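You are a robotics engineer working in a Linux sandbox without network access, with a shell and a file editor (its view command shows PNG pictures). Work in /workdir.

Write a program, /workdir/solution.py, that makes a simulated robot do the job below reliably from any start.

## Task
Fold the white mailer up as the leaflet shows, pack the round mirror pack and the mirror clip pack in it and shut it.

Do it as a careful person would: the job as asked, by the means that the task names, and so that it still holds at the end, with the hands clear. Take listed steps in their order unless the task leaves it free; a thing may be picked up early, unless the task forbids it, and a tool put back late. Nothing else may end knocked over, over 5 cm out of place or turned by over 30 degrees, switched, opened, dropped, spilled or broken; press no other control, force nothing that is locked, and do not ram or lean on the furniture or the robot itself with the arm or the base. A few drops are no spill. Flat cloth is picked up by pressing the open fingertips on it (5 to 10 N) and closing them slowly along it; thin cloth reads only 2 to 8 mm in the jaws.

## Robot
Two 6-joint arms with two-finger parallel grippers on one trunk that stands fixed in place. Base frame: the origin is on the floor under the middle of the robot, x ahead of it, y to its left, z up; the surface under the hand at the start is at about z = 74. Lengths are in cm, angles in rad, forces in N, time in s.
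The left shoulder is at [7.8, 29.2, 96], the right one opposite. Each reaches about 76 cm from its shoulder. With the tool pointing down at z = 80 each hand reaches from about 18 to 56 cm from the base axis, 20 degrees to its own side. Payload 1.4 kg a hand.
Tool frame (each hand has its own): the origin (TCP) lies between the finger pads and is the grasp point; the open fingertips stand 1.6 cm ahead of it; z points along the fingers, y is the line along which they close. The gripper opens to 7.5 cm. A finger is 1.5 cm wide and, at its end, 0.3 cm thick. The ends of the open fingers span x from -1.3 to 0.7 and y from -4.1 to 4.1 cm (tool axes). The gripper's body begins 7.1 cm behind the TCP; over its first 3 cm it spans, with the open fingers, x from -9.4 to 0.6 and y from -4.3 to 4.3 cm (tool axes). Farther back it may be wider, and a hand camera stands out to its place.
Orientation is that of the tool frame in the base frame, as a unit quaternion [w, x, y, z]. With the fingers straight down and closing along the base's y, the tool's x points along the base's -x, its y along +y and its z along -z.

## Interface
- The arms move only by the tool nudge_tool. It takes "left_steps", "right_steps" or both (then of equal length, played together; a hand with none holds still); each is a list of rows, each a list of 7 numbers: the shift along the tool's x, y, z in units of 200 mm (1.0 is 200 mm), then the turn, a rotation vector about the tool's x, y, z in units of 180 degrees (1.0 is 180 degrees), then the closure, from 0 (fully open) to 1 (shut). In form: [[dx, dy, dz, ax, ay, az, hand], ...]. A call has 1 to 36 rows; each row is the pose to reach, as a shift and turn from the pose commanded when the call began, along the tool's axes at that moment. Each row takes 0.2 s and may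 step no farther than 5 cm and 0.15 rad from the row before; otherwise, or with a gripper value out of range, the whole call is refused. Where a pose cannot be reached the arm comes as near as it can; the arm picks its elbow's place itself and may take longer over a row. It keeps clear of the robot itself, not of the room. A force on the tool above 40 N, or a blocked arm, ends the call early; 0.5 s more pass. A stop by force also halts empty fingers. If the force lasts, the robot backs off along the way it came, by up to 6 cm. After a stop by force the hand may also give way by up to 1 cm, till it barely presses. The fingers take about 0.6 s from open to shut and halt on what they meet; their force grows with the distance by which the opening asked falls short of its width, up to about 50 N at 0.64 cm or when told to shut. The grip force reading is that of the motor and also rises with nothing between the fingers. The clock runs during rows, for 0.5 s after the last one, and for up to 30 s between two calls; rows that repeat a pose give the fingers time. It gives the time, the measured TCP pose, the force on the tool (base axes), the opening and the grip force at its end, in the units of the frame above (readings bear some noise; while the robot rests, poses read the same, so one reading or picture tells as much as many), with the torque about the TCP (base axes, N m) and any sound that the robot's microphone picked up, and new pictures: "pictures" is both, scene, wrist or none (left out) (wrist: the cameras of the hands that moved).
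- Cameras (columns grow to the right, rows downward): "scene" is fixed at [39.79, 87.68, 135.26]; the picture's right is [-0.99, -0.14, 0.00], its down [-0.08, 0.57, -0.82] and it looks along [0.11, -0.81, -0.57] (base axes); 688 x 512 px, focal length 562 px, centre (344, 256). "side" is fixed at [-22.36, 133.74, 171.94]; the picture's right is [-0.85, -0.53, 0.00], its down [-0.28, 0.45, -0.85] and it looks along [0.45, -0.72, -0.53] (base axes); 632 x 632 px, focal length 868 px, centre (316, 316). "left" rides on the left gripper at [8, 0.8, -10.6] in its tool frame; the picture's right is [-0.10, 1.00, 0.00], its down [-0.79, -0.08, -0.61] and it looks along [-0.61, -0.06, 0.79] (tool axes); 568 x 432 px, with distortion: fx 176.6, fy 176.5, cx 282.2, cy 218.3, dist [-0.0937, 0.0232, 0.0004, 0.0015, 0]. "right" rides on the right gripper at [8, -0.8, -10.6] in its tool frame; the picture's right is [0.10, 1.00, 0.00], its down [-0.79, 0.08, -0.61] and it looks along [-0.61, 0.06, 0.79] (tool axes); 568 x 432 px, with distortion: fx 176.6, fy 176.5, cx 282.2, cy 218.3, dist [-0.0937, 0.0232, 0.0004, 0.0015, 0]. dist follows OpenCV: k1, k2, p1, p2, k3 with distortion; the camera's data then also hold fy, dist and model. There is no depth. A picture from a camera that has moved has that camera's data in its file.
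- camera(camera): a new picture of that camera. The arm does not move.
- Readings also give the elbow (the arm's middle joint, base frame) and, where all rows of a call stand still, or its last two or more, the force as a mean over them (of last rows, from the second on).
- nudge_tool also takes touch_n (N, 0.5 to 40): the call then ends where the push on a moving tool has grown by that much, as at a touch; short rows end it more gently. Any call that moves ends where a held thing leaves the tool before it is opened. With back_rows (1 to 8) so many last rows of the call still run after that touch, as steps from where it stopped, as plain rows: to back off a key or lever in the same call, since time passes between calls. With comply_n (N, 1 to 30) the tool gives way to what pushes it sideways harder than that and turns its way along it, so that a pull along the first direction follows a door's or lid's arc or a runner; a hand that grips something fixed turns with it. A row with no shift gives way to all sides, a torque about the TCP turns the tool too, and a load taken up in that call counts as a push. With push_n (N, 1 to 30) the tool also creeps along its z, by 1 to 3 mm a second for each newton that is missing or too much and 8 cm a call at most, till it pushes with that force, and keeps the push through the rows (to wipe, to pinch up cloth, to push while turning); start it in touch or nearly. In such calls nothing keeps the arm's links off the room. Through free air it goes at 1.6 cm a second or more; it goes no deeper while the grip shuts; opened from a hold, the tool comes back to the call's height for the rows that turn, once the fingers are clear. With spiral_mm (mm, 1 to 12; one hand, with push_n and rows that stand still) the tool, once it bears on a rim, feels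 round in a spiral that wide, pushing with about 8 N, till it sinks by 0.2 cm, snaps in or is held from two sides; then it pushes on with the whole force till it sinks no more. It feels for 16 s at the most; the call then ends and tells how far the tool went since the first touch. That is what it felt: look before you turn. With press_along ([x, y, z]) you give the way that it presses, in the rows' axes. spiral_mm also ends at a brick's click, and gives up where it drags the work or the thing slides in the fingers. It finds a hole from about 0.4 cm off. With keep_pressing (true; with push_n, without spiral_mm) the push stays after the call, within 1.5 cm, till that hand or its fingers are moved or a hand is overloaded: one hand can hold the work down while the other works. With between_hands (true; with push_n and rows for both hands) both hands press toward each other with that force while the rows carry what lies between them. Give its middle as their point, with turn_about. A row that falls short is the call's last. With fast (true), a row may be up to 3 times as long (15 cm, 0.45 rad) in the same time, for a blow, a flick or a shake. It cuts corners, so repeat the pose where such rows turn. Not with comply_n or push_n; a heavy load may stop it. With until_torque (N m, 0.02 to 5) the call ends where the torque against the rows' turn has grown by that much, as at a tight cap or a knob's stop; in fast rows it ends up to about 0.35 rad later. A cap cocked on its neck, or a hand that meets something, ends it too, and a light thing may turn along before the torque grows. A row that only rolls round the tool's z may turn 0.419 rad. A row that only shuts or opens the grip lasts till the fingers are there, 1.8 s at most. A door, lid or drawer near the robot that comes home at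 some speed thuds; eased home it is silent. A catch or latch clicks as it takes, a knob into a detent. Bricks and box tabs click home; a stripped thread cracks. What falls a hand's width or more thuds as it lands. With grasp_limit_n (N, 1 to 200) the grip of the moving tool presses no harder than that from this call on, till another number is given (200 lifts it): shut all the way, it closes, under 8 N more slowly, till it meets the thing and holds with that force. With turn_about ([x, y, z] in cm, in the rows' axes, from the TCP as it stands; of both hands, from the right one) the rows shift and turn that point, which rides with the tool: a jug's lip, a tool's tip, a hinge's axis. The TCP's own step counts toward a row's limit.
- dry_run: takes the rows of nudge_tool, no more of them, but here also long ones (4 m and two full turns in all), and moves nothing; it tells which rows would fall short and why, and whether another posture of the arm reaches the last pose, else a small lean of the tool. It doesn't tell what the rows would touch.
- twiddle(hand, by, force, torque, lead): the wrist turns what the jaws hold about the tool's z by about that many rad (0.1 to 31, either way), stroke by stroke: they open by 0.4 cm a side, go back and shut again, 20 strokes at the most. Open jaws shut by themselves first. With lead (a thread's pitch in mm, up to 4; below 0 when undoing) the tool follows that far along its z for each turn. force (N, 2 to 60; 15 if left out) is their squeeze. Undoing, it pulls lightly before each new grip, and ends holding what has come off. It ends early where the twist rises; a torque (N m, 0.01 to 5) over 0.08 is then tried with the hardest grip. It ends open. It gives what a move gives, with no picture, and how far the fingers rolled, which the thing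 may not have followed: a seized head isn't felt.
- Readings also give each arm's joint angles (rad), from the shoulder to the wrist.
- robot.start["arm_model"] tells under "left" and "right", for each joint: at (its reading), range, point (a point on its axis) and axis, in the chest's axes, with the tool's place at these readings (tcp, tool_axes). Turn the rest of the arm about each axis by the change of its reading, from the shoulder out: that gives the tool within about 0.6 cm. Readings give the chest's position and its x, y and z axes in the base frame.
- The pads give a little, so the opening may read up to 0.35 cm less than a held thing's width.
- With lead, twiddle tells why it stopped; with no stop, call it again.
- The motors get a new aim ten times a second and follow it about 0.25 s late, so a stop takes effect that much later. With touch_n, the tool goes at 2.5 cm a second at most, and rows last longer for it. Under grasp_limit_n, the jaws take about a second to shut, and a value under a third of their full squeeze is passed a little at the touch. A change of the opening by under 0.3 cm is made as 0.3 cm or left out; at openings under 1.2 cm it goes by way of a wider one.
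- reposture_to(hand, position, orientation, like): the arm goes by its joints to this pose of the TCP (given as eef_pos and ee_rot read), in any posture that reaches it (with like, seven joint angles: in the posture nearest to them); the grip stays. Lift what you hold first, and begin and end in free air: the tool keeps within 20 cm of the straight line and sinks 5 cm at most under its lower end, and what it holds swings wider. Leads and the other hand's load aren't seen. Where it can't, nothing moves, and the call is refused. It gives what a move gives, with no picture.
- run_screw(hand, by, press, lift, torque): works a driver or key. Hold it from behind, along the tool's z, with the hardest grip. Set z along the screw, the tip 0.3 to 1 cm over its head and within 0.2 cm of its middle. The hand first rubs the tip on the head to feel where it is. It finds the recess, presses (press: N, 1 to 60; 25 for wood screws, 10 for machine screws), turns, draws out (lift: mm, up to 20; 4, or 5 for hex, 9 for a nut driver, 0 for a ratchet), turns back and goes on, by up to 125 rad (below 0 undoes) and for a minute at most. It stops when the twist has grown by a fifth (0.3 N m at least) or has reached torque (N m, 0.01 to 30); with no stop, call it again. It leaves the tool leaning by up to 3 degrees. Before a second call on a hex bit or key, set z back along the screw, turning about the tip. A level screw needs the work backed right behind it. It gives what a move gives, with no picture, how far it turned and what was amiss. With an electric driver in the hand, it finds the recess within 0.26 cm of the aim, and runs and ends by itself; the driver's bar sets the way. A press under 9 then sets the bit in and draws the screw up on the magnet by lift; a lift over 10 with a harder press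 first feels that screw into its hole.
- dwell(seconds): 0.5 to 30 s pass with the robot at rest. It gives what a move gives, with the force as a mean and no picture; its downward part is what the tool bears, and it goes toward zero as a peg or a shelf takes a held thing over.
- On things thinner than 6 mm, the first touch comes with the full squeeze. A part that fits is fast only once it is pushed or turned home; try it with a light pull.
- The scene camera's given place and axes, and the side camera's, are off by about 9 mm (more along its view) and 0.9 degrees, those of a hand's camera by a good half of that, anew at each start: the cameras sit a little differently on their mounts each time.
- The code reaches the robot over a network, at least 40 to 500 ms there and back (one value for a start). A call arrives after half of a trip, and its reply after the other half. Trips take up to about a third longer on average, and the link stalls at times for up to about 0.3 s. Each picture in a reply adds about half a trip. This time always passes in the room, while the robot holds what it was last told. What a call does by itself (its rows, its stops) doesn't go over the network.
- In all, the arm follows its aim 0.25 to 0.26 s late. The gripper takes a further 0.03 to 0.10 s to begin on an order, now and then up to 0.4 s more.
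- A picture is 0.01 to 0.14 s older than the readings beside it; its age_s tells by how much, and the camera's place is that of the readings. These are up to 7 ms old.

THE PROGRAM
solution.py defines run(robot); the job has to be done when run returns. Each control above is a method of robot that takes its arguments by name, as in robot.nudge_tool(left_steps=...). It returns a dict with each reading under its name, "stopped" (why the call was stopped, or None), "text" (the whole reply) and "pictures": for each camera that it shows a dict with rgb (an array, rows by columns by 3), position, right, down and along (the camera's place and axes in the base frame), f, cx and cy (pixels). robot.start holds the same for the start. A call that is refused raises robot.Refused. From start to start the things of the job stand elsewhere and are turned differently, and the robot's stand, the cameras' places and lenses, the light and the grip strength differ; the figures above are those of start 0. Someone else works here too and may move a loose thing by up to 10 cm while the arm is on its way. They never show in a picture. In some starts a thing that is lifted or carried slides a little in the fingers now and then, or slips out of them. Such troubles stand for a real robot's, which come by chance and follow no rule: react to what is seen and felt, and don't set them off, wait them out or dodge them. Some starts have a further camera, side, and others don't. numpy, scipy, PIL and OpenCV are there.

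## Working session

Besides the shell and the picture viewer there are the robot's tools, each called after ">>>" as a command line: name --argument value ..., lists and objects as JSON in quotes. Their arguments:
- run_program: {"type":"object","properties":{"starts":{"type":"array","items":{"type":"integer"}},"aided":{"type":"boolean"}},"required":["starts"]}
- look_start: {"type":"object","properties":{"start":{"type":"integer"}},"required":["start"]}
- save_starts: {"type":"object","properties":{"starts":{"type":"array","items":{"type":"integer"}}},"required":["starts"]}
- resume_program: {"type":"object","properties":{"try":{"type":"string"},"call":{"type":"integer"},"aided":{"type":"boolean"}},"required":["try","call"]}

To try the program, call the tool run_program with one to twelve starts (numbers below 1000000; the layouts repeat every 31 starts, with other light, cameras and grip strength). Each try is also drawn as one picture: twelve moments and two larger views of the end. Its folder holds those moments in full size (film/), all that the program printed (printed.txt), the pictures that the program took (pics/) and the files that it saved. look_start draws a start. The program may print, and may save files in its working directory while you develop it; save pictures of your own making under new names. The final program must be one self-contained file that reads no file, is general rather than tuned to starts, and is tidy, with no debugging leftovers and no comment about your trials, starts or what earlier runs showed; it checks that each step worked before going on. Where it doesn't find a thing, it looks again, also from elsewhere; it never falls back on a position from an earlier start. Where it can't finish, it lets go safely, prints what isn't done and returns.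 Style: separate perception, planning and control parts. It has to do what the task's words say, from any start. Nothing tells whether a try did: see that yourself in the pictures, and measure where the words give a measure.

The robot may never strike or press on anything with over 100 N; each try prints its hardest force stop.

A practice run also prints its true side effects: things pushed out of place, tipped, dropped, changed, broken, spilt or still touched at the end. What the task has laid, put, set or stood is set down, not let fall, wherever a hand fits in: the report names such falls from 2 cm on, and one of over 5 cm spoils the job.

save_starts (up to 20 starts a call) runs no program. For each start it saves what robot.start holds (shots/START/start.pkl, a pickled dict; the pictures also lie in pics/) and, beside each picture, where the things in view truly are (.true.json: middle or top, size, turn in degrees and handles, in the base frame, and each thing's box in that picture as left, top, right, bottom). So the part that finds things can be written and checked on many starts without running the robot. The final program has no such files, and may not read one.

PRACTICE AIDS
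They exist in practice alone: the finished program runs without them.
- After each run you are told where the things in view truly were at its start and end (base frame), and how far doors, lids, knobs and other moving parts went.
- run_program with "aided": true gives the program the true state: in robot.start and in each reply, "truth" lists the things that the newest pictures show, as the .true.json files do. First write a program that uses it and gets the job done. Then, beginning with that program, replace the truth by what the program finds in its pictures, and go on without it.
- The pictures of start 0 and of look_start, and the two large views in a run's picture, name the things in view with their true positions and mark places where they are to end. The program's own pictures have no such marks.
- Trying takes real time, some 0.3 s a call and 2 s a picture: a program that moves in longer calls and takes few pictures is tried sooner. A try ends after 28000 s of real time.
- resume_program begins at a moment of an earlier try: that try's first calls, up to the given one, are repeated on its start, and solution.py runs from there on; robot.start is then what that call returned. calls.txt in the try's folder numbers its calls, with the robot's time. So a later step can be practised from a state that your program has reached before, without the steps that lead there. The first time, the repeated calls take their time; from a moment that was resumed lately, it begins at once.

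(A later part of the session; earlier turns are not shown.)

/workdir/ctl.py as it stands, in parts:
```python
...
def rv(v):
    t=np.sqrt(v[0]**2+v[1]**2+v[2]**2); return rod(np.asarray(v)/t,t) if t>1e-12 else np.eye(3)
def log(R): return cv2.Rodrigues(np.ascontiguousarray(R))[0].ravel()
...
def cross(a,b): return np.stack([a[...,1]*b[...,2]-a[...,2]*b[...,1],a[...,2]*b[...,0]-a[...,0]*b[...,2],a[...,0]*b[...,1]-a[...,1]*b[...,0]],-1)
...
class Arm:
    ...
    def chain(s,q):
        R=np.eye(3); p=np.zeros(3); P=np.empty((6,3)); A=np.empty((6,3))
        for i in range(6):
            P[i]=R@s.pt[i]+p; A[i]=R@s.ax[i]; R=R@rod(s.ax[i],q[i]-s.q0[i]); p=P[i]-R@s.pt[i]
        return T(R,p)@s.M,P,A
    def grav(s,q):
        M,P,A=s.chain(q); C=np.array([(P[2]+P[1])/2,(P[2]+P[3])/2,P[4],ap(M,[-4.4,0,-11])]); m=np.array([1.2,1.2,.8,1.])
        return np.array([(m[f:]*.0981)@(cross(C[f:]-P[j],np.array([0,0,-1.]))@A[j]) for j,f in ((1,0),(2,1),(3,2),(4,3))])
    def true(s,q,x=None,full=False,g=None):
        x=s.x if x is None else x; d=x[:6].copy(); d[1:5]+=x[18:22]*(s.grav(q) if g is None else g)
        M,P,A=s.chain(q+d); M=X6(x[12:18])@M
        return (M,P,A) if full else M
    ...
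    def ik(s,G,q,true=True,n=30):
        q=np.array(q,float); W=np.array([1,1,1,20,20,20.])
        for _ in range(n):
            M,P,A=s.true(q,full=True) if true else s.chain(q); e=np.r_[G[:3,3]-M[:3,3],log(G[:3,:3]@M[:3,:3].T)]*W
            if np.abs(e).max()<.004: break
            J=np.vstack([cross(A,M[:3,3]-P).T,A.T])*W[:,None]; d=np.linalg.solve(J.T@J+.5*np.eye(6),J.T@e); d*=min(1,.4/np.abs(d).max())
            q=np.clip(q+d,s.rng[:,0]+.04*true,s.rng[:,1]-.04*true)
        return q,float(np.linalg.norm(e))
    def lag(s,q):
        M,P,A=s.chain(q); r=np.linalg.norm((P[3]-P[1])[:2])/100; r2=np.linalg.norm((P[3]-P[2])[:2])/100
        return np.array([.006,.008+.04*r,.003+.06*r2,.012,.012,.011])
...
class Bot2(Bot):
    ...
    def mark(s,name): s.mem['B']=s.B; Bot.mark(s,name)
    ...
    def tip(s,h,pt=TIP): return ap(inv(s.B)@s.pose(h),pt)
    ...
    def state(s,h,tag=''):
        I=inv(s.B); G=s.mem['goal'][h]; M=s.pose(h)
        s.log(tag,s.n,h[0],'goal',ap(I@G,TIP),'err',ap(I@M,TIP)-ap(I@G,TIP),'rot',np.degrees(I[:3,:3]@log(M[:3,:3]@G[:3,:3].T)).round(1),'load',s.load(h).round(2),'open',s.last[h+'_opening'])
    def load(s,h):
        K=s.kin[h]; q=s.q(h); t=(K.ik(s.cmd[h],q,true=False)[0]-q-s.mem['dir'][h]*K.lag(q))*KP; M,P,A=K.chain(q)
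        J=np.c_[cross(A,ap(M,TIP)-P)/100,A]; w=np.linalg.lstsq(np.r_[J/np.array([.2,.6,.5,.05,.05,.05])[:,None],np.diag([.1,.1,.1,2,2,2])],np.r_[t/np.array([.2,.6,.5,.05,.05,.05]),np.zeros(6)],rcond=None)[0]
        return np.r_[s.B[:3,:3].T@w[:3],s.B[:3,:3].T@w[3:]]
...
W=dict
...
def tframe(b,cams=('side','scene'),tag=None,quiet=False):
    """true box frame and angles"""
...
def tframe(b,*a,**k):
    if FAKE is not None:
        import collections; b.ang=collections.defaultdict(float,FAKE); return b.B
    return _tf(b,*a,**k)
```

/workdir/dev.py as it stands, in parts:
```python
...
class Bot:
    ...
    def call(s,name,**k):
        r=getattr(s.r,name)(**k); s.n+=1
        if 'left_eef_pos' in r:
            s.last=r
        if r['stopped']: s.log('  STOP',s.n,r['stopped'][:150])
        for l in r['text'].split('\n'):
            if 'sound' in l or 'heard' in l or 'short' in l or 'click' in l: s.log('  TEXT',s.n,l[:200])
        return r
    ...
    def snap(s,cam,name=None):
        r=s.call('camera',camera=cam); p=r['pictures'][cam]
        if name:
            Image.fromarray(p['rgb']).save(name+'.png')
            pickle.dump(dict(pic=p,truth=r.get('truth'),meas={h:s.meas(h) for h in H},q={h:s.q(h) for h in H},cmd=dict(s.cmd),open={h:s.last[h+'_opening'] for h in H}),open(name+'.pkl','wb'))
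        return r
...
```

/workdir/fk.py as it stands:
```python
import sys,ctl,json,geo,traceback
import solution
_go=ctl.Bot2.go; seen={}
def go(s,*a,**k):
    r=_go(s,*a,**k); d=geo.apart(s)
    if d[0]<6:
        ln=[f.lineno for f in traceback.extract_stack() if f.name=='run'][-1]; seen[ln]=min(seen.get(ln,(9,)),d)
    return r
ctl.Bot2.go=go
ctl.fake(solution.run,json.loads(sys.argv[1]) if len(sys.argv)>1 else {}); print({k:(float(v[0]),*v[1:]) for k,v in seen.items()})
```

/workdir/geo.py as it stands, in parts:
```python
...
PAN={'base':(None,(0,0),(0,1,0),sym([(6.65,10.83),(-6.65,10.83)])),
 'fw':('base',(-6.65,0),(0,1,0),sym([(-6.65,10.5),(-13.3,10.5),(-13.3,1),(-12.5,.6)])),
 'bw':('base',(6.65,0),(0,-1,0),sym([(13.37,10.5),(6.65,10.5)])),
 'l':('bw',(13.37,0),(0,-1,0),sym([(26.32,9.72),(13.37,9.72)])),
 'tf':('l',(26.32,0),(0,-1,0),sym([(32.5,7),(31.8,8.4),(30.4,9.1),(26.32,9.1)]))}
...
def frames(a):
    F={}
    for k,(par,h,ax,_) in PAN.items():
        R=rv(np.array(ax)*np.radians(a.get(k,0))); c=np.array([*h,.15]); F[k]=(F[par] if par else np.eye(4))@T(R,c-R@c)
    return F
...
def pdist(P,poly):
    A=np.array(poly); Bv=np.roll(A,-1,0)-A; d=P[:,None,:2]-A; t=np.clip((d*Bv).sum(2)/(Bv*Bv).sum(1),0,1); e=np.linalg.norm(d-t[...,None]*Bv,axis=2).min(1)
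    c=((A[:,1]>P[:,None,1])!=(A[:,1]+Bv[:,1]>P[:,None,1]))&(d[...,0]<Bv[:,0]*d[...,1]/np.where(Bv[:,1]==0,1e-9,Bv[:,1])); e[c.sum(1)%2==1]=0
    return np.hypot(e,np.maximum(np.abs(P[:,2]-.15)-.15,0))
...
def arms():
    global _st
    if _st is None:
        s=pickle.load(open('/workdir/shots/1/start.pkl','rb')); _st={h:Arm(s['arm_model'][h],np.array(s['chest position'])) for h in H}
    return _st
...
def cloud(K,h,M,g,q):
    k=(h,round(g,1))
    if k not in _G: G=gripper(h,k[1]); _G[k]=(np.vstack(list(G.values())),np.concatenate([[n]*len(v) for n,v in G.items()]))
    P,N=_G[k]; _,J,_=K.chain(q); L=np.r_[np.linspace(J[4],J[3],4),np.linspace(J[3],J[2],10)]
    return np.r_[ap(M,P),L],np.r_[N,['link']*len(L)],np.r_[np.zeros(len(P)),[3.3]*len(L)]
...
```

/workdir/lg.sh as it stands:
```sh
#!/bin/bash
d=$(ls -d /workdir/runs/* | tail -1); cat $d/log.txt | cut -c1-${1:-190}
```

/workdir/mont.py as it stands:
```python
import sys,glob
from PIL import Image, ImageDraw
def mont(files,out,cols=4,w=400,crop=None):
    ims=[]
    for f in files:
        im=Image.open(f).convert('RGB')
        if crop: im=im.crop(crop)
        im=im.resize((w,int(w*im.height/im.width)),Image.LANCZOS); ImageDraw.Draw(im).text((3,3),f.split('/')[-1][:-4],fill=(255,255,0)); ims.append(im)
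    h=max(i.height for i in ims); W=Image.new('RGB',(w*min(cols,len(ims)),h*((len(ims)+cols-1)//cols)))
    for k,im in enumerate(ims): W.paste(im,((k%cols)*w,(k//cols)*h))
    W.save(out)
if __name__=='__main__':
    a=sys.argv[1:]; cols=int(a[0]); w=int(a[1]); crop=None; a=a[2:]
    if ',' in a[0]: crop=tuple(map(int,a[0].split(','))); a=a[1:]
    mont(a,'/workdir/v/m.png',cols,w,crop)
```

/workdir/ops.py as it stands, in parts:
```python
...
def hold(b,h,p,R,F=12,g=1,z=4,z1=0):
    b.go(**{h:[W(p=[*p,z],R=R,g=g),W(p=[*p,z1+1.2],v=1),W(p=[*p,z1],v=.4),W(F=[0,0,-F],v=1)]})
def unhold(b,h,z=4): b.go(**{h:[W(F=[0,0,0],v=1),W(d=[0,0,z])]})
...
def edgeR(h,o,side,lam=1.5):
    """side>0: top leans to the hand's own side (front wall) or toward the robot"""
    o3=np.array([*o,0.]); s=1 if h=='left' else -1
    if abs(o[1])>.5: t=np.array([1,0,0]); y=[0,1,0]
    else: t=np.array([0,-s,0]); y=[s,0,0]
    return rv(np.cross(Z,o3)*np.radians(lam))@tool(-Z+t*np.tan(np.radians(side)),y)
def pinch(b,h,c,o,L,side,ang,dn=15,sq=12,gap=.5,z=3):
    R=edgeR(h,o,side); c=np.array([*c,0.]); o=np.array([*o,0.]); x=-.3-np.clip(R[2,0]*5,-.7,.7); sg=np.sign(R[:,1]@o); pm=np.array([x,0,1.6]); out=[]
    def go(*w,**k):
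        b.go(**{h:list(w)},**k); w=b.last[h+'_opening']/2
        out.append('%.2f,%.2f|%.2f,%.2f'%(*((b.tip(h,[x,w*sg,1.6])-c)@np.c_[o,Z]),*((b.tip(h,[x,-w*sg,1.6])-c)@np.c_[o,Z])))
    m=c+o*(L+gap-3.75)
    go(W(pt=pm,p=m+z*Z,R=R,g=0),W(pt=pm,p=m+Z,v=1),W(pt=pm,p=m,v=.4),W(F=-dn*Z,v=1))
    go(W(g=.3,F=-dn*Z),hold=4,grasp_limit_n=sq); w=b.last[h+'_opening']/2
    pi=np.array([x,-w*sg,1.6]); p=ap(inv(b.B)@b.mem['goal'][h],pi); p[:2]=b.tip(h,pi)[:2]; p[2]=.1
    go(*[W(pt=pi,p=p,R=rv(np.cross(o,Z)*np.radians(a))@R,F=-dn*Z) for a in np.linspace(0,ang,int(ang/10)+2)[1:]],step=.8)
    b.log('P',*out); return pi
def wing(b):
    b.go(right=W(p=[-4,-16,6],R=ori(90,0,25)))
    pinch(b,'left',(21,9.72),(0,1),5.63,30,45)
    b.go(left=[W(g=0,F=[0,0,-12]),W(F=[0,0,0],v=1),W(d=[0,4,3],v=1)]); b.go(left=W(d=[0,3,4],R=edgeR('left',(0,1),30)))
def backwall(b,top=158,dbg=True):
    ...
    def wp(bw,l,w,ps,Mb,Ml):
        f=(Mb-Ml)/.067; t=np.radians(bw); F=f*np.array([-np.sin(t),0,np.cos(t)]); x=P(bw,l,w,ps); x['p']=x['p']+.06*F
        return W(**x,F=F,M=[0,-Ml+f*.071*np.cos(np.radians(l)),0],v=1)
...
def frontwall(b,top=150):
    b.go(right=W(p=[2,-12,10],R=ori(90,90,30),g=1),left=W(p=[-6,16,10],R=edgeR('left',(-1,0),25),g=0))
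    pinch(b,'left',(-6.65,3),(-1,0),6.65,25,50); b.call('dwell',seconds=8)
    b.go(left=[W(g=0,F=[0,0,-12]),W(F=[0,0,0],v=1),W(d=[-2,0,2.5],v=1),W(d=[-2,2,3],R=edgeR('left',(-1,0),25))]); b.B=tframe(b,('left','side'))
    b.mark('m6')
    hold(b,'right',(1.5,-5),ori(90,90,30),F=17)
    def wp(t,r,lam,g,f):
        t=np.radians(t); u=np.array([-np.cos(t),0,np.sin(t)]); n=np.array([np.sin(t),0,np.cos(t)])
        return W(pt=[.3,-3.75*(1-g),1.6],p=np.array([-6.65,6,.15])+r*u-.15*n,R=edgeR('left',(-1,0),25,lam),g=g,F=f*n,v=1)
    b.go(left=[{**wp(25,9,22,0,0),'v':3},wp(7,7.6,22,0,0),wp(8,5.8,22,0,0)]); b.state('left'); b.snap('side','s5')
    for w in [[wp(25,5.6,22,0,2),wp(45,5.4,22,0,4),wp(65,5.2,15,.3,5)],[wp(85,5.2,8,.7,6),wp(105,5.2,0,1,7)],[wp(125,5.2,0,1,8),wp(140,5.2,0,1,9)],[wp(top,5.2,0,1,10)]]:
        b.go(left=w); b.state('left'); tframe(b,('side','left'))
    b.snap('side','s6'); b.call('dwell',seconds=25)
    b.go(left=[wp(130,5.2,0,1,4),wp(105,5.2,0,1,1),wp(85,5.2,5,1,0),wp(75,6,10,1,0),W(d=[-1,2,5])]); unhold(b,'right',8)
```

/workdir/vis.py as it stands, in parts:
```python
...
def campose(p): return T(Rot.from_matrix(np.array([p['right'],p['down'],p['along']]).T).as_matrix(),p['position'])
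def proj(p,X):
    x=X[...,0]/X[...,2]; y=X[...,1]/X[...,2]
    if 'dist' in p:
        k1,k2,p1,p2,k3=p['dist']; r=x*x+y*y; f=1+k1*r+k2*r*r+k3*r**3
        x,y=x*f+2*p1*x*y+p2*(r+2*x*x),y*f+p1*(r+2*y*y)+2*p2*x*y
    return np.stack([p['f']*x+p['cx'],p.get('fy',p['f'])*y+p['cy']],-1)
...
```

```bash
cd /workdir && cat > t.py <<'EOF'
from ops import *
st=pickle.load(open('runs/030_start1/end.pkl','rb')); ims=[]
for n in ('s4','s6'):
    d=pickle.load(open(f'runs/030_start1/{n}.pkl','rb')); p=d['pic']; im=cv2.resize(p['rgb'],None,fx=2,fy=2); C=inv(campose(p))
    for h in H:
        M,P,A=st[0][h].true(d['q'][h],full=True); f=lambda X:tuple((proj(p,ap(C,X))*2).astype(int).tolist())
        for i,c in ((2,(255,0,0)),(3,(0,255,0)),(4,(0,0,255)),(5,(255,255,0))):
            cv2.line(im,f(P[i]),f(P[i]+A[i]*8),c,1); cv2.circle(im,f(P[i]),4,c,-1)
        cv2.circle(im,f(ap(M,TIP)),3,(255,0,255),-1)
        if n=='s4' and h=='right': print([ap(inv(M),P[i]).round(1) for i in (3,4,5)],(M[:3,:3].T@A.T).T.round(2)[3:])
    ims.append(im[120:800,400:1000])
Image.fromarray(np.hstack(ims)).save('v/m.png')
EOF
python3 t.py
```

```text
[array([ -5.1,   0.7, -24. ]), array([ -6.9,  -3. , -16.7]), array([ -4.3,   0. , -13.2])] [[-0.75  0.64  0.14]
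 [ 0.65  0.76  0.  ]
 [-0.   -0.    1.  ]]
```

View /workdir/v/m.png

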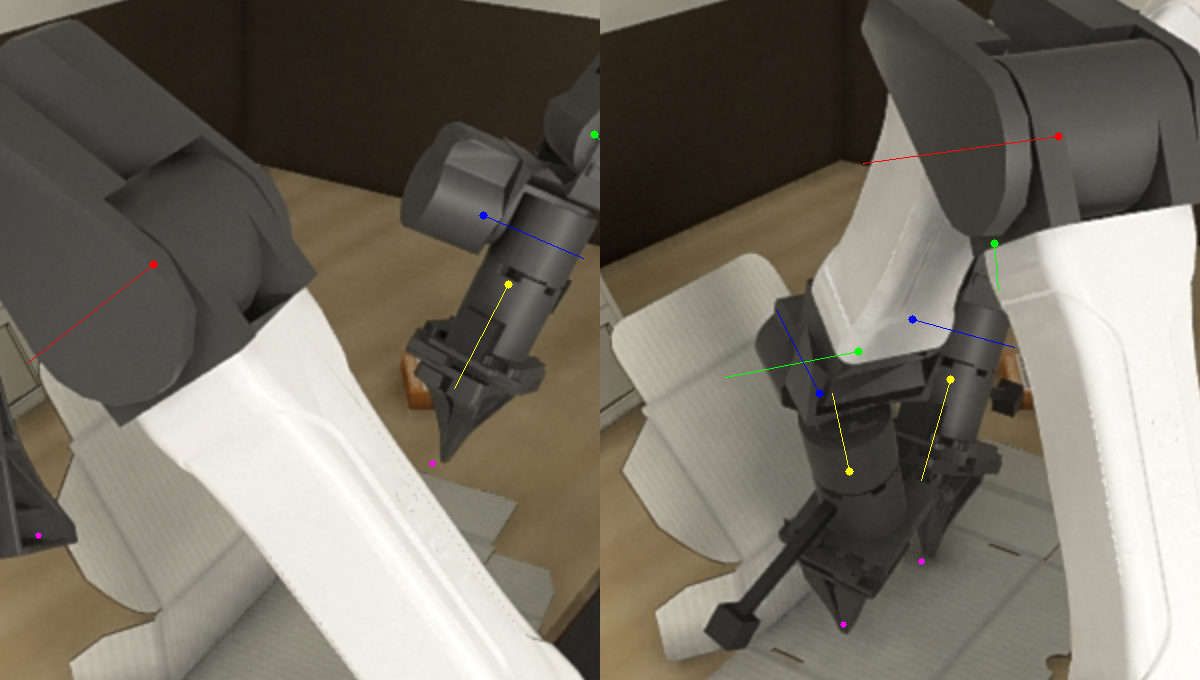

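```bash
cd /workdir && python3 - <<'EOF'
s=open('geo.py').read()
s=s.replace("L=np.r_[np.linspace(J[4],J[3],4),np.linspace(J[3],J[2],10)]","u=J[4]-ap(M,[-4.35,0,-16.7]); u/=np.linalg.norm(u); L=np.r_[np.linspace(J[4],J[4]+3*u,3),np.linspace(J[4],J[3],4),np.linspace(J[3],J[2],10)]")
s+='''
def ikbest(h,G):
    K=arms()[h]; best=None
    for r in (0,-1.3,1.3):
        q,e=K.ik(G,K.q0*[0,1,1,0,0,0]+[-.5 if h=='left' else .5,.5,0,.5,0,r],true=False,n=60)
        if best is None or e<best[1]-.01: best=(q,e)
    return best
def clash(K,h,G,g,q,B,a,lim=1.,skip=()):
    P,N,r=cloud(K,h,G,g,q); P=ap(inv(B),P); F=frames(a); o={}
    for k in PAN:
        if k=='base' or (abs(F[k][2,2])>.999 and abs(F[k][2,3])<.05): continue
        d=pdist(ap(inv(F[k]),P),PAN[k][3])-r
        for n in set(N[d<lim]):
            if n not in skip: o[f'{n}:{k}']=d[N==n].min()
    for n in set(N[P[:,2]-r<lim])-{'f+','f-'}: o[n+':table']=(P[:,2]-r)[N==n].min()
    W_=ap(B,P)
    if ((W_[:,0]-r<16.5)&(W_[:,2]-r<85)).any(): o['PLATE']=0
    return o
def chk(h,M,g,a,X=39,y=2,lim=1.,skip=()):
    B=T(p=[X,y,74]); G=B@M; K=arms()[h]; q,e=ikbest(h,G); m=np.minimum(q-K.rng[:,0],K.rng[:,1]-q); _,J,_=K.chain(q)
    if e>.1: return 'NO'
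    return f"m{np.degrees(m.min()):.0f}@{m.argmin()}"+(' EXT' if np.linalg.norm(J[3]-J[1])>48.5 else '')+''.join(f' {k}={v:.1f}' for k,v in clash(K,h,G,g,q,B,a,lim,skip).items())
'''
open('geo.py','w').write(s)
EOF
cat > t.py <<'EOF'
from ops import *
for side in (15,25,35):
  for y in (3,7):
    o=[]
    for a in (30,35,40,45):
        R=rv(np.cross([-1,0,0],Z)*np.radians(a))@edgeR('left',(-1,0),side); M=at([-6.4,y,.3],R,[.3,3.4,1.6])
        o.append((a,chk('left',M,0.1,{'bw':80,'l':-24},lim=1.5)))
    print(side,y,o)
for R in (ori(90,90,30),ori(90,60,30),ori(90,90,40)): print(chk('right',at([1.5,-5,.3],R),1,{'bw':80,'l':-24},lim=2.5))
EOF
python3 t.py
```

```text
15 3 [(30, 'm31@3'), (35, 'm24@3'), (40, 'm16@3 link:l=0.7'), (45, 'm7@3 link:l=-1.1')]
15 7 [(30, 'm32@3'), (35, 'm25@3'), (40, 'm17@3 link:l=0.4'), (45, 'm9@3 link:l=-1.3')]
25 3 [(30, 'm41@3'), (35, 'm33@3'), (40, 'm25@3 link:l=0.7'), (45, 'm17@3 link:l=-1.1')]
25 7 [(30, 'm40@3'), (35, 'm32@3'), (40, 'm24@3 link:l=0.4 link:llw=0.9'), (45, 'm16@3 link:l=-1.4 link:llw=-0.6')]
35 3 [(30, 'm44@4'), (35, 'm42@4'), (40, 'm35@3 link:l=0.8'), (45, 'm27@3 link:l=-1.1 link:llw=0.5')]
35 7 [(30, 'm45@4'), (35, 'm40@3'), (40, 'm32@3 link:l=0.6 link:llw=0.4'), (45, 'm24@3 link:l=-0.8 link:llw=-1.4')]
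m63@4 body:bw=2.0 body:l=2.0 body:rbe=2.1 body:rlw=2.2
m58@2
m53@4 body:bw=1.9 body:l=2.0 body:rbe=1.8 body:rlw=2.2 cam:table=2.2
```

```bash
cd /workdir && python3 - <<'EOF'
s=open('ops.py').read()
i=s.index("    m=c+o*(L+gap-3.75)"); j=s.index("def wing(b)")
s=s[:i]+'''    m=c+o*(L+gap-3.75); aim=m.copy(); b.go(**{h:W(pt=pm,p=m+z*Z,R=R,g=0)})
    for k in range(3):
        go(W(pt=pm,p=aim+Z,v=1),W(pt=pm,p=aim,v=.4),W(F=-dn*Z,v=1)); e=(b.tip(h,pm)-m)@o
        if abs(e)<.2 or k==2: break
        aim-=e*o; b.go(**{h:[W(F=0*Z,v=1.5),W(d=1.5*Z,v=1)]})
    go(W(g=(gap+e+.3)/7.5,F=-dn*Z),hold=4,grasp_limit_n=30)
    go(W(g=.35,F=-dn*Z),hold=3,grasp_limit_n=sq); w=b.last[h+'_opening']/2
    pi=np.array([x,-w*sg,1.6]); p=ap(inv(b.B)@b.mem['goal'][h],pi); p[2]=.1
    go(*[W(pt=pi,p=p,R=rv(np.cross(o,Z)*np.radians(a))@R,F=-dn*Z,v=.2 if a<4 else .7) for a in [3,*np.linspace(0,ang,int(ang/10)+2)[1:]]])
    b.log('P',*out); return pi
'''+s[j:]
s=s.replace("6.65,25,50); b.call('dwell',seconds=8)","6.65,25,38,gap=.45); tframe(b,('left',)); b.call('dwell',seconds=10)")
s=s.replace("b.go(right=W(p=[2,-12,10],R=ori(90,90,30),g=1),left","b.go(right=W(p=[0,-14,10],R=ori(90,60,30),g=1),left").replace("(1.5,-5),ori(90,90,30)","(1.5,-5),ori(90,60,30)")
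s=s.replace("wp(7,7.6,22,0,0),wp(8,5.8,22,0,0)]","wp(6,7.8,22,0,0),wp(6.5,5.9,22,0,0)]")
open('ops.py','w').write(s)
EOF
cat > solution.py <<'EOF'
import sys; sys.path.insert(0,'/workdir')
from ops import *
@guard
def run(robot):
    b=Bot2(robot,'/workdir/runs/030_start1/m5.pkl'); b.dry=False
    frontwall(b); b.B=tframe(b); b.snap('side','s7')
EOF
python3 fk.py
```

```text
fake ok
{6: (4.5, 'body', 'link')}
```

>>> resume_program --try "030_start1" --call 181 --aided true

```text
start 1: the program ran to its end; ended at 318 s after 31 calls; force stops 1, the hardest at 40 N; side effects: mailer is still touched; picture: runs/031_start1/film.png
truly, at the start (base frame, cm): white mailer middle [41.9, 0.4, 74.1], turned -102.0 degrees; round mirror pack middle [47.3, 37.3, 75.0], turned 138.0 degrees; white mailer inside top [42.3, 0.3, 74.3], turned -102.0 degrees; mirror clip pack middle [47.7, -33.3, 75.0], turned -54.0 degrees; white mailer right front ear middle [29.4, -10.8, 74.1], turned to -0.0 degrees (shut 90.0, open 0.0); white mailer left front ear middle [35.0, 15.6, 74.1], turned to -0.0 degrees (shut 90.0, open 0.0); white mailer right outer wall middle [38.9, -13.5, 74.1], turned to 0.0 degrees (shut 90.0, open 0.0); white mailer right wall top middle [38.1, -17.1, 74.1], turned to 0.0 degrees (shut 90.0, open 0.0); white mailer left wall top middle [45.6, 17.9, 74.1], turned to 0.0 degrees (shut 90.0, open 0.0); white mailer left outer wall middle [44.8, 14.3, 74.1], turned to 0.0 degrees (shut 90.0, open 0.0); white mailer right inner wall middle [37.4, -20.7, 74.1], turned to 0.0 degrees (shut 90.0, open 0.0); white mailer left inner wall middle [46.3, 21.4, 74.1], turned to 0.0 degrees (shut 90.0, open 0.0); white mailer front wall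 middle [32.1, 2.4, 74.1], turned to 0.0 degrees (shut 90.0, open 0.0); white mailer right back ear middle [48.7, -14.9, 74.1], turned to 0.0 degrees (shut 90.0, open 0.0); white mailer left back ear middle [54.3, 11.5, 74.1], turned to 0.0 degrees (shut 90.0, open 0.0); white mailer back wall middle [51.7, -1.7, 74.1], turned to -0.0 degrees (shut 90.0, open 0.0)
truly, at the end (base frame, cm): white mailer middle [38.9, 3.6, 74.1], turned -87.0 degrees; round mirror pack middle [47.3, 37.3, 75.0], turned 138.0 degrees; white mailer inside top [39.3, 3.6, 74.3], turned -87.0 degrees; mirror clip pack middle [47.7, -33.3, 75.0], turned -54.0 degrees; white mailer right outer wall middle [39.6, -10.6, 74.2], turned to 0.4 degrees (shut 90.0, open 0.0); white mailer back wall middle [45.7, 4.0, 77.5], turned to 87.7 degrees (shut 90.0, open 0.0); white mailer right back ear middle [47.9, -8.9, 77.3], turned to -32.8 degrees (shut 90.0, open 0.0); white mailer right front ear middle [31.3, -10.3, 76.9], turned to 0.9 degrees (shut 90.0, open 0.0); white mailer right wall top middle [39.8, -14.2, 74.2], turned to 0.0 degrees (shut 90.0, open 0.0); white mailer front wall middle [30.5, 3.2, 77.0], turned to 58.6 degrees (shut 90.0, open 0.0); white mailer left front ear middle [29.9, 16.7, 76.9], turned to -0.0 degrees (shut 90.0, open 0.0); white mailer right inner wall middle [40.0, -17.9, 74.2], turned to -0.0 degrees (shut 90.0, open 0.0); white mailer right lid wing middle [49.8, -8.0, 86.5], turned to 0.1 degrees (shut 90.0, open 0.0); white mailer lid middle [49.1, 4.2, 86.4], turned to -28.5 degrees (shut 90.0, open 0.0); white mailer left outer wall middle [38.2, 17.8, 74.2], turned to 0.1 degrees (shut 90.0, open 0.0); white mailer left wall top middle [38.0, 21.5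, 74.2], turned to -0.1 degrees (shut 90.0, open 0.0)
truly, parts that move: white mailer right front ear turns from 90 (shut) to 0 (open) degrees: -0 at the start, -0 to 0.9 on the way, 0.9 at the end; white mailer left front ear turns from 90 (shut) to 0 (open) degrees: -0 at the start, -0 to -0 on the way, -0 at the end; white mailer right outer wall turns from 90 (shut) to 0 (open) degrees: 0 at the start, 0 to 0.4 on the way, 0.4 at the end; white mailer right wall top turns from 90 (shut) to 0 (open) degrees: 0 at the start, 0 to 0 on the way, 0 at the end; white mailer left wall top turns from 90 (shut) to 0 (open) degrees: 0 at the start, -0.1 to 0 on the way, -0.1 at the end; white mailer left outer wall turns from 90 (shut) to 0 (open) degrees: 0 at the start, 0 to 0.1 on the way, 0.1 at the end; white mailer right inner wall turns from 90 (shut) to 0 (open) degrees: 0 at the start, 0 to 0 on the way, -0 at the end; white mailer left inner wall turns from 90 (shut) to 0 (open) degrees: 0 at the start, 0 to 0 on the way, 0 at the end
stopped [6, 85, 105]
```

```bash
cd /workdir && ./lg.sh 250
```

```text
P 7.73,-0.09|0.28,0.02 7.09,-0.07|-0.40,0.02 6.99,-0.01|-0.08,0.05 6.98,-0.01|-0.09,0.04 3.60,3.23|-0.71,0.23
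T 190 [38.7  2.2] 2.4 bw=82 fw=11 lbe=-40 rbe=-40
T 194 [38.7  2.2] 2.4 bw=82 fw=11 l=-29 rbe=-40
MARK m6 call 194
 196 l goal [-9.15  5.46  2.31] err [-0.44  0.43 -0.39] rot [0.8 1.1 0. ] load [-0.03 -0.3   0.88  0.04 -0.06  0.02] open 7.49
 198 l goal [-6.51  5.46  5.72] err [ 0.03  0.99 -0.29] rot [ 2.  -0.7  0.8] load [ 5.74 -1.61  2.63  0.13  0.52 -0.07] open 6.12
T 200 [39.6  2.5] -1.1 bw=82 fw=52 l=-29 rbe=-40
 201 l goal [-5.45  5.46  5.47] err [2.31 0.3  0.19] rot [ 0.5 -4.8  1.1] load [ 2.92 -1.16  0.32  0.15 -0.02  0.02] open 2.9
T 203 [39.8  2.6] -2.1 bw=83 fw=97 lbe=-39 l=-29 rbe=-40
 204 l goal [-2.76  5.46  3.86] err [0.12 0.24 0.67] rot [0.2 0.2 1. ] load [  6.04  -1.73 -11.72  -0.04  -0.18  -0.04] open 0.94
T 206 [40.   2.6] -2.9 bw=83 fw=110 lbe=-39 rbe=-40
 207 l goal [-2.22  5.46  3.13] err [-0.46  0.24  1.32] rot [0.  1.1 0.7] load [  7.83  -3.02 -18.26  -0.04   0.11  -0.04] open 0.91
T 209 [40.   2.6] -2.9 bw=83 fw=110 lbe=-39 rbe=-40
  STOP 212 stopped in row 13 (right hand): the force on the tool passed its limit at 40 N (the readings are from after the stop); the commanded pose is now the m
MARK end call 212
```

```bash
cd /workdir && python3 - <<'EOF'
s=open('ops.py').read()
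i=s.index("    b.mark('m6')")
s=s[:i]+'''    b.mark('m6')
def frontwall2(b,top=150):
    hold(b,'right',(1.5,-4.5),ori(90,60,30),F=17)
    def wp(t,r,lam,g,f):
        t=np.radians(t); u=np.array([-np.cos(t),0,np.sin(t)]); n=np.array([np.sin(t),0,np.cos(t)]); F=f*n-.4*f*u*np.sin(t)
        return W(pt=[.3,-3.75*(1-g),1.6],p=np.array([-6.65,5,.15])+r*u-.15*n+.06*F,R=edgeR('left',(-1,0),25,lam),g=g,F=F,v=1)
    def both(w): b.go(left=w,right=[W(F=[-.5*x['F'][0],0,-17]) for x in w])
    b.go(left=[{**wp(25,9,22,0,0),'v':3},wp(6,7.8,22,0,0),wp(6,5.9,22,0,0)]); b.state('left'); b.snap('side','s5')
    for w in [[wp(25,5.7,22,0,3),wp(45,5.5,22,0,4.5),wp(65,5.3,20,.2,5.5)],[wp(85,5.3,15,.35,6.5),wp(105,5.3,10,.35,7.5)],[wp(125,5.3,5,.35,8),wp(138,5.3,5,.35,9)],[wp(top,5.3,5,.35,10)]]:
        both(w); b.state('left'); tframe(b,('side','left'))
    b.snap('side','s6'); b.call('dwell',seconds=25); tframe(b,('side','left'))
    both([wp(130,5.3,5,.35,4),wp(105,5.3,5,.35,1),wp(85,5.3,10,.35,0),wp(75,5.8,10,.35,0)]); b.go(left=W(d=[-.5,1,4])); unhold(b,'right',9)
'''
open('ops.py','w').write(s)
EOF
cat > solution.py <<'EOF'
import sys; sys.path.insert(0,'/workdir')
from ops import *
@guard
def run(robot):
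    b=Bot2(robot,'/workdir/runs/031_start1/m6.pkl'); b.dry=False
    frontwall2(b,145); b.B=tframe(b); b.snap('side','s7')
EOF
python3 fk.py
```

```text
fake ok
{6: (1.2, 'body', 'body')}
```

```bash
cd /workdir && sed -i "s/(1.5,-4.5),ori(90,60,30)/(1.5,-4.5),ori(90,68,36)/; s/R=edgeR('left',(-1,0),25,lam),g=g/R=edgeR('left',(-1,0),33,lam),g=g/" ops.py && python3 fk.py
```

```text
fake ok
{6: (4.2, 'body', 'body')}
```

>>> resume_program --try "031_start1" --call 194 --aided true

```text
start 1: the program ran to its end; ended at 283 s after 4 calls; force stops 0; side effects: mailer is still touched; picture: runs/032_start1/film.png
truly, at the start (base frame, cm): white mailer middle [41.9, 0.4, 74.1], turned -102.0 degrees; round mirror pack middle [47.3, 37.3, 75.0], turned 138.0 degrees; white mailer inside top [42.3, 0.3, 74.3], turned -102.0 degrees; mirror clip pack middle [47.7, -33.3, 75.0], turned -54.0 degrees; white mailer right front ear middle [29.4, -10.8, 74.1], turned to -0.0 degrees (shut 90.0, open 0.0); white mailer left front ear middle [35.0, 15.6, 74.1], turned to -0.0 degrees (shut 90.0, open 0.0); white mailer right outer wall middle [38.9, -13.5, 74.1], turned to 0.0 degrees (shut 90.0, open 0.0); white mailer right wall top middle [38.1, -17.1, 74.1], turned to 0.0 degrees (shut 90.0, open 0.0); white mailer left wall top middle [45.6, 17.9, 74.1], turned to 0.0 degrees (shut 90.0, open 0.0); white mailer left outer wall middle [44.8, 14.3, 74.1], turned to 0.0 degrees (shut 90.0, open 0.0); white mailer right inner wall middle [37.4, -20.7, 74.1], turned to 0.0 degrees (shut 90.0, open 0.0); white mailer left inner wall middle [46.3, 21.4, 74.1], turned to 0.0 degrees (shut 90.0, open 0.0); white mailer front wall middle [32.1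, 2.4, 74.1], turned to 0.0 degrees (shut 90.0, open 0.0); white mailer right back ear middle [48.7, -14.9, 74.1], turned to 0.0 degrees (shut 90.0, open 0.0); white mailer left back ear middle [54.3, 11.5, 74.1], turned to 0.0 degrees (shut 90.0, open 0.0); white mailer back wall middle [51.7, -1.7, 74.1], turned to -0.0 degrees (shut 90.0, open 0.0)
truly, at the end (base frame, cm): white mailer middle [40.5, 2.9, 74.1], turned -96.0 degrees; round mirror pack middle [47.3, 37.3, 75.0], turned 138.0 degrees; white mailer inside top [40.9, 2.8, 74.3], turned -96.0 degrees; mirror clip pack middle [47.7, -33.3, 75.0], turned -54.0 degrees; white mailer right outer wall middle [39.1, -11.3, 74.2], turned to 0.2 degrees (shut 90.0, open 0.0); white mailer back wall middle [47.6, 2.1, 77.5], turned to 82.9 degrees (shut 90.0, open 0.0); white mailer front wall middle [30.7, 3.9, 74.9], turned to 12.4 degrees (shut 90.0, open 0.0); white mailer right back ear middle [48.1, -10.8, 77.1], turned to -39.6 degrees (shut 90.0, open 0.0); white mailer right wall top middle [38.7, -14.9, 74.2], turned to -0.1 degrees (shut 90.0, open 0.0); white mailer right front ear middle [29.4, -9.6, 74.8], turned to 0.0 degrees (shut 90.0, open 0.0); white mailer left front ear middle [32.2, 17.3, 74.8], turned to 0.0 degrees (shut 90.0, open 0.0); white mailer left outer wall middle [42.0, 17.0, 74.2], turned to 0.4 degrees (shut 90.0, open 0.0); white mailer right inner wall middle [38.3, -18.6, 74.2], turned to -0.0 degrees (shut 90.0, open 0.0); white mailer right lid wing middle [50.6, -10.5, 86.2], turned to 0.1 degrees (shut 90.0, open 0.0); white mailer lid middle [51.8, 1.7, 86.1], turned to -28.8 degrees (shut 90.0, open 0.0); white mailer left wall top middle [42.4, 20.6, 74.2], turned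 to -0.1 degrees (shut 90.0, open 0.0)
truly, parts that move: white mailer right front ear turns from 90 (shut) to 0 (open) degrees: -0 at the start, -0 to -0 on the way, 0 at the end; white mailer left front ear turns from 90 (shut) to 0 (open) degrees: -0 at the start, -0 to -0 on the way, 0 at the end; white mailer right outer wall turns from 90 (shut) to 0 (open) degrees: 0 at the start, 0 to 0.2 on the way, 0.2 at the end; white mailer right wall top turns from 90 (shut) to 0 (open) degrees: 0 at the start, -0.1 to 0 on the way, -0.1 at the end; white mailer left wall top turns from 90 (shut) to 0 (open) degrees: 0 at the start, -0.1 to 0 on the way, -0.1 at the end; white mailer left outer wall turns from 90 (shut) to 0 (open) degrees: 0 at the start, 0 to 0.4 on the way, 0.4 at the end; white mailer right inner wall turns from 90 (shut) to 0 (open) degrees: 0 at the start, 0 to 0 on the way, -0 at the end; white mailer left inner wall turns from 90 (shut) to 0 (open) degrees: 0 at the start, 0 to 0 on the way, 0 at the end
stopped [6, 85, 82, 105]
```

```bash
cd /workdir && ./lg.sh 250; d=$(ls -d runs/* | tail -1); python3 mont.py 2 450 150,60,600,480 $d/s[67].png
```

```text
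 196 l goal [-9.18  4.5   2.33] err [-1.81  0.82 -0.74] rot [ 1.3  4.  -0.4] load [ 5.77 -4.38 -8.13  0.02 -0.12 -0.05] open 7.49
  STOP 198 stopped in row 9 (right hand): the arm was blocked (hand on something outside); the commanded pose is now the measured one
MARK end call 198Traceback (most recent call last):
  File "/workdir/mont.py", line 15, in <module>
    mont(a,'/workdir/v/m.png',cols,w,crop)
    ~~~~^^^^^^^^^^^^^^^^^^^^^^^^^^^^^^^^^^
  File "/workdir/mont.py", line 6, in mont
    im=Image.open(f).convert('RGB')
       ~~~~~~~~~~^^^
    fp = builtins.open(filename, "rb")
FileNotFoundError: [Errno 2] No such file or directory: 'runs/032_start1/s[67].png'
```

View /workdir/v/m.png

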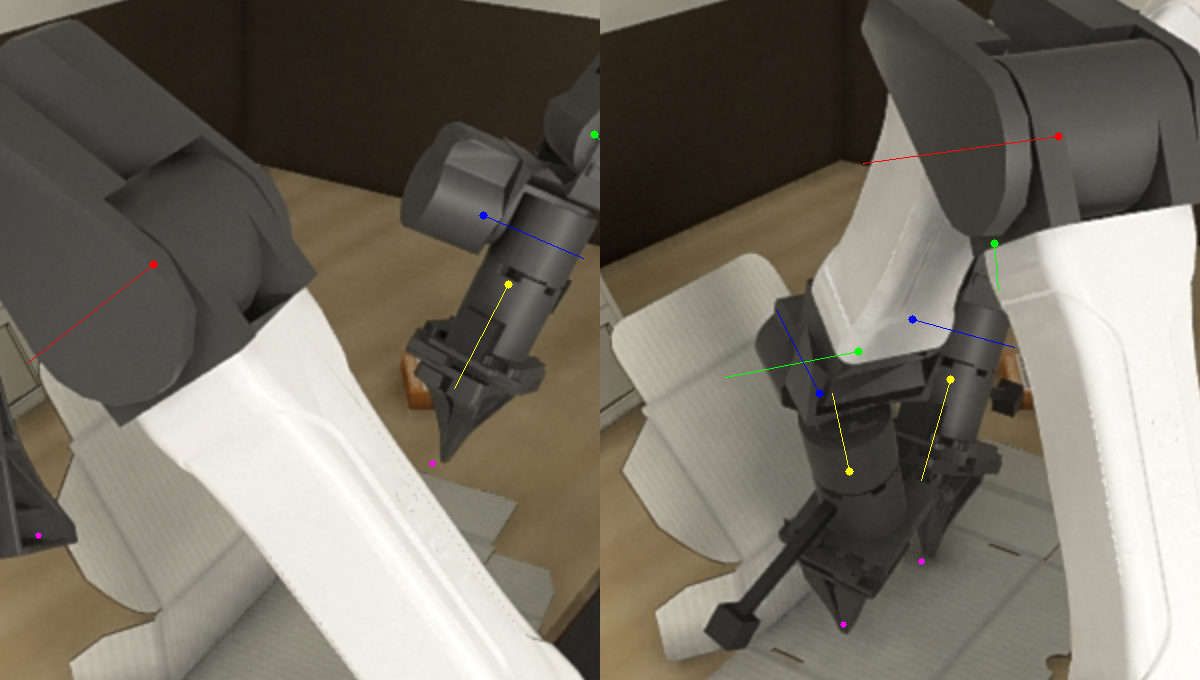

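```bash
cd /workdir
cat > solution.py <<'EOF'
import sys; sys.path.insert(0,'/workdir')
from ops import *
@guard
def run(robot):
    b=Bot2(robot,'/workdir/runs/031_start1/m6.pkl' if ctl.FAKE is not None else None); b.dry=False; b.B=T(p=[38,0,74]); rs=np.random.RandomState(1); D=[]
    for k in range(14):
        yaw=rs.uniform(-90,20); az=rs.uniform(-120,-20); tl=rs.uniform(0,35); p=np.array([rs.uniform(-8,8),rs.uniform(13,24),rs.uniform(9,12)])
        for j in range(7):
            v=3 if j==0 else rs.choice([.4,1,2]); d=rs.randn(3)*rs.choice([.4,1.5]); d[2]=np.clip(d[2],-3,3); q0={h:b.q(h) for h in H}
            try: b.go(left=W(p=p+d,R=ori(yaw,az,tl),v=v),right=W(p=(p+d)*[1,-1,1],R=ori(-yaw,-az,tl),v=v))
            except RuntimeError: break
            for h in H: K=b.kin[h]; q=b.q(h); D.append((h,v,q0[h],q,K.ik(b.cmd[h],q,true=False)[0],b.mem['fq'][h],b.mem['dir'][h].copy(),K.lag(q),K.grav(q),b.tip(h)-ap(inv(b.B)@b.mem['goal'][h],TIP)))
    pickle.dump(D,open('D.pkl','wb'))
EOF
python3 fk.py
```

```text
fake ok
{10: (1.9, 'link', 'link')}
```

```bash
cd /workdir && sed -i 's/rs.uniform(13,24)/rs.uniform(16,26)/' solution.py && python3 fk.py
```

```text
fake ok
{}
```

>>> run_program --starts '[1,7]' --aided true

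```text
start 1: the program ran to its end; ended at 165 s after 98 calls; force stops 0; side effects: none; picture: runs/033_start1/film.png
truly, at the start (base frame, cm): white mailer middle [41.9, 0.4, 74.1], turned -102.0 degrees; round mirror pack middle [47.3, 37.3, 75.0], turned 138.0 degrees; white mailer inside top [42.3, 0.3, 74.3], turned -102.0 degrees; mirror clip pack middle [47.7, -33.3, 75.0], turned -54.0 degrees; white mailer right front ear middle [29.4, -10.8, 74.1], turned to -0.0 degrees (shut 90.0, open 0.0); white mailer left front ear middle [35.0, 15.6, 74.1], turned to -0.0 degrees (shut 90.0, open 0.0); white mailer right outer wall middle [38.9, -13.5, 74.1], turned to 0.0 degrees (shut 90.0, open 0.0); white mailer right wall top middle [38.1, -17.1, 74.1], turned to 0.0 degrees (shut 90.0, open 0.0); white mailer left wall top middle [45.6, 17.9, 74.1], turned to 0.0 degrees (shut 90.0, open 0.0); white mailer left outer wall middle [44.8, 14.3, 74.1], turned to 0.0 degrees (shut 90.0, open 0.0); white mailer right inner wall middle [37.4, -20.7, 74.1], turned to 0.0 degrees (shut 90.0, open 0.0); white mailer left inner wall middle [46.3, 21.4, 74.1], turned to 0.0 degrees (shut 90.0, open 0.0); white mailer front wall middle [32.1, 2.4, 74.1], turned to 0.0 degrees (shut 90.0, open 0.0); white mailer right back ear middle [48.7, -14.9, 74.1], turned to 0.0 degrees (shut 90.0, open 0.0); white mailer left back ear middle [54.3, 11.5, 74.1], turned to 0.0 degrees (shut 90.0, open 0.0); white mailer back wall middle [51.7, -1.7, 74.1], turned to -0.0 degrees (shut 90.0, open 0.0)
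truly, at the end (base frame, cm): white mailer middle [41.9, 0.4, 74.1], turned -102.0 degrees; round mirror pack middle [47.3, 37.3, 75.0], turned 138.0 degrees; white mailer inside top [42.3, 0.3, 74.3], turned -102.0 degrees; mirror clip pack middle [47.7, -33.3, 75.0], turned -54.0 degrees; white mailer left inner wall middle [46.3, 21.4, 74.1], turned to 0.0 degrees (shut 90.0, open 0.0); white mailer left wall top middle [45.6, 17.9, 74.1], turned to 0.0 degrees (shut 90.0, open 0.0); white mailer right inner wall middle [37.4, -20.7, 74.1], turned to 0.0 degrees (shut 90.0, open 0.0); white mailer right wall top middle [38.1, -17.1, 74.1], turned to 0.0 degrees (shut 90.0, open 0.0); white mailer left outer wall middle [44.8, 14.3, 74.1], turned to 0.0 degrees (shut 90.0, open 0.0); white mailer right back ear middle [48.7, -14.9, 74.1], turned to 0.0 degrees (shut 90.0, open 0.0); white mailer right outer wall middle [38.9, -13.5, 74.1], turned to 0.0 degrees (shut 90.0, open 0.0); white mailer left front ear middle [35.0, 15.6, 74.1], turned to -0.0 degrees (shut 90.0, open 0.0); white mailer left back ear middle [54.3, 11.5, 74.1], turned to 0.0 degrees (shut 90.0, open 0.0); white mailer right lid wing middle [58.9, -15.8, 74.1], turned to 0.0 degrees (shut 90.0, open 0.0); white mailer right front ear middle [29.4, -10.8, 74.1], turned to -0.0 degrees (shut 90.0, open 0.0); white mailer back wall middle [51.7, -1.7, 74.1], turned to -0.0 degrees (shut 90.0, open 0.0)
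truly, parts that move: white mailer right front ear turns from 90 (shut) to 0 (open) degrees: -0 at the start, -0 to -0 on the way, -0 at the end; white mailer left front ear turns from 90 (shut) to 0 (open) degrees: -0 at the start, -0 to -0 on the way, -0 at the end; white mailer right outer wall turns from 90 (shut) to 0 (open) degrees: 0 at the start, 0 to 0 on the way, 0 at the end; white mailer right wall top turns from 90 (shut) to 0 (open) degrees: 0 at the start, 0 to 0 on the way, 0 at the end; white mailer left wall top turns from 90 (shut) to 0 (open) degrees: 0 at the start, 0 to 0 on the way, 0 at the end; white mailer left outer wall turns from 90 (shut) to 0 (open) degrees: 0 at the start, 0 to 0 on the way, 0 at the end; white mailer right inner wall turns from 90 (shut) to 0 (open) degrees: 0 at the start, 0 to 0 on the way, 0 at the end; white mailer left inner wall turns from 90 (shut) to 0 (open) degrees: 0 at the start, 0 to 0 on the way, 0 at the end

start 7: the program ran to its end; ended at 168 s after 98 calls; force stops 0; side effects: none; picture: runs/033_start7/film.png
truly, at the start (base frame, cm): white mailer middle [29.2, 18.0, 74.1], turned -105.0 degrees; round mirror pack middle [32.4, 49.8, 75.0], turned 67.0 degrees; white mailer inside top [29.6, 17.9, 74.3], turned -105.0 degrees; mirror clip pack middle [39.0, -17.5, 75.0], turned -149.0 degrees; white mailer right wall top middle [24.6, 0.7, 74.1], turned to 0.0 degrees (shut 90.0, open 0.0); white mailer right outer wall middle [25.5, 4.2, 74.1], turned to 0.0 degrees (shut 90.0, open 0.0); white mailer left inner wall middle [34.9, 38.7, 74.1], turned to 0.0 degrees (shut 90.0, open 0.0); white mailer right inner wall middle [23.6, -2.8, 74.1], turned to 0.0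 degrees (shut 90.0, open 0.0); white mailer left wall top middle [33.9, 35.2, 74.1], turned to 0.0 degrees (shut 90.0, open 0.0); white mailer right back ear middle [35.3, 2.4, 74.1], turned to 0.0 degrees (shut 90.0, open 0.0); white mailer left outer wall middle [32.9, 31.7, 74.1], turned to 0.0 degrees (shut 90.0, open 0.0); white mailer right front ear middle [16.2, 7.5, 74.1], turned to -0.0 degrees (shut 90.0, open 0.0); white mailer left front ear middle [23.2, 33.6, 74.1], turned to -0.0 degrees (shut 90.0, open 0.0); white mailer left back ear middle [42.3, 28.4, 74.1], turned to 0.0 degrees (shut 90.0, open 0.0); white mailer back wall middle [38.9, 15.3, 74.1], turned to -0.0 degrees (shut 90.0, open 0.0); white mailer right lid wing middle [45.3, 1.0, 74.1], turned to 0.0 degrees (shut 90.0, open 0.0)
truly, at the end (base frame, cm): white mailer middle [29.2, 18.0, 74.1], turned -105.0 degrees; round mirror pack middle [32.4, 49.8, 75.0], turned 67.0 degrees; white mailer inside top [29.6, 17.9, 74.3], turned -105.0 degrees; mirror clip pack middle [39.0, -17.5, 75.0], turned -149.0 degrees; white mailer left back ear middle [42.3, 28.4, 74.1], turned to 0.0 degrees (shut 90.0, open 0.0); white mailer left lid wing middle [51.7, 24.6, 74.1], turned to 0.0 degrees (shut 90.0, open 0.0); white mailer back wall middle [38.9, 15.3, 74.1], turned to -0.0 degrees (shut 90.0, open 0.0); white mailer lid middle [48.4, 12.8, 74.1], turned to 0.0 degrees (shut 90.0, open 0.0); white mailer left outer wall middle [32.9, 31.7, 74.1], turned to 0.0 degrees (shut 90.0, open 0.0); white mailer left wall top middle [33.9, 35.2, 74.1], turned to 0.0 degrees (shut 90.0, open 0.0); white mailer left inner wall middle [34.9, 38.7, 74.1], turned to 0.0 degrees (shut 90.0, open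 0.0); white mailer tuck flap middle [57.6, 10.3, 74.1], turned to -0.0 degrees (shut 90.0, open 0.0); white mailer right lid wing middle [45.3, 1.0, 74.1], turned to 0.0 degrees (shut 90.0, open 0.0); white mailer right back ear middle [35.3, 2.4, 74.1], turned to 0.0 degrees (shut 90.0, open 0.0); white mailer left front ear middle [23.2, 33.6, 74.1], turned to -0.0 degrees (shut 90.0, open 0.0); white mailer front wall middle [19.6, 20.6, 74.1], turned to 0.0 degrees (shut 90.0, open 0.0)
truly, parts that move: white mailer right wall top turns from 90 (shut) to 0 (open) degrees: 0 at the start, 0 to 0 on the way, 0 at the end; white mailer right outer wall turns from 90 (shut) to 0 (open) degrees: 0 at the start, 0 to 0 on the way, 0 at the end; white mailer left inner wall turns from 90 (shut) to 0 (open) degrees: 0 at the start, 0 to 0 on the way, 0 at the end; white mailer right inner wall turns from 90 (shut) to 0 (open) degrees: 0 at the start, 0 to 0 on the way, 0 at the end; white mailer left wall top turns from 90 (shut) to 0 (open) degrees: 0 at the start, 0 to 0 on the way, 0 at the end; white mailer right back ear turns from 90 (shut) to 0 (open) degrees: 0 at the start, 0 to 0 on the way, 0 at the end; white mailer left outer wall turns from 90 (shut) to 0 (open) degrees: 0 at the start, 0 to 0 on the way, 0 at the end; white mailer right front ear turns from 90 (shut) to 0 (open) degrees: -0 at the start, -0 to -0 on the way, -0 at the end
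```

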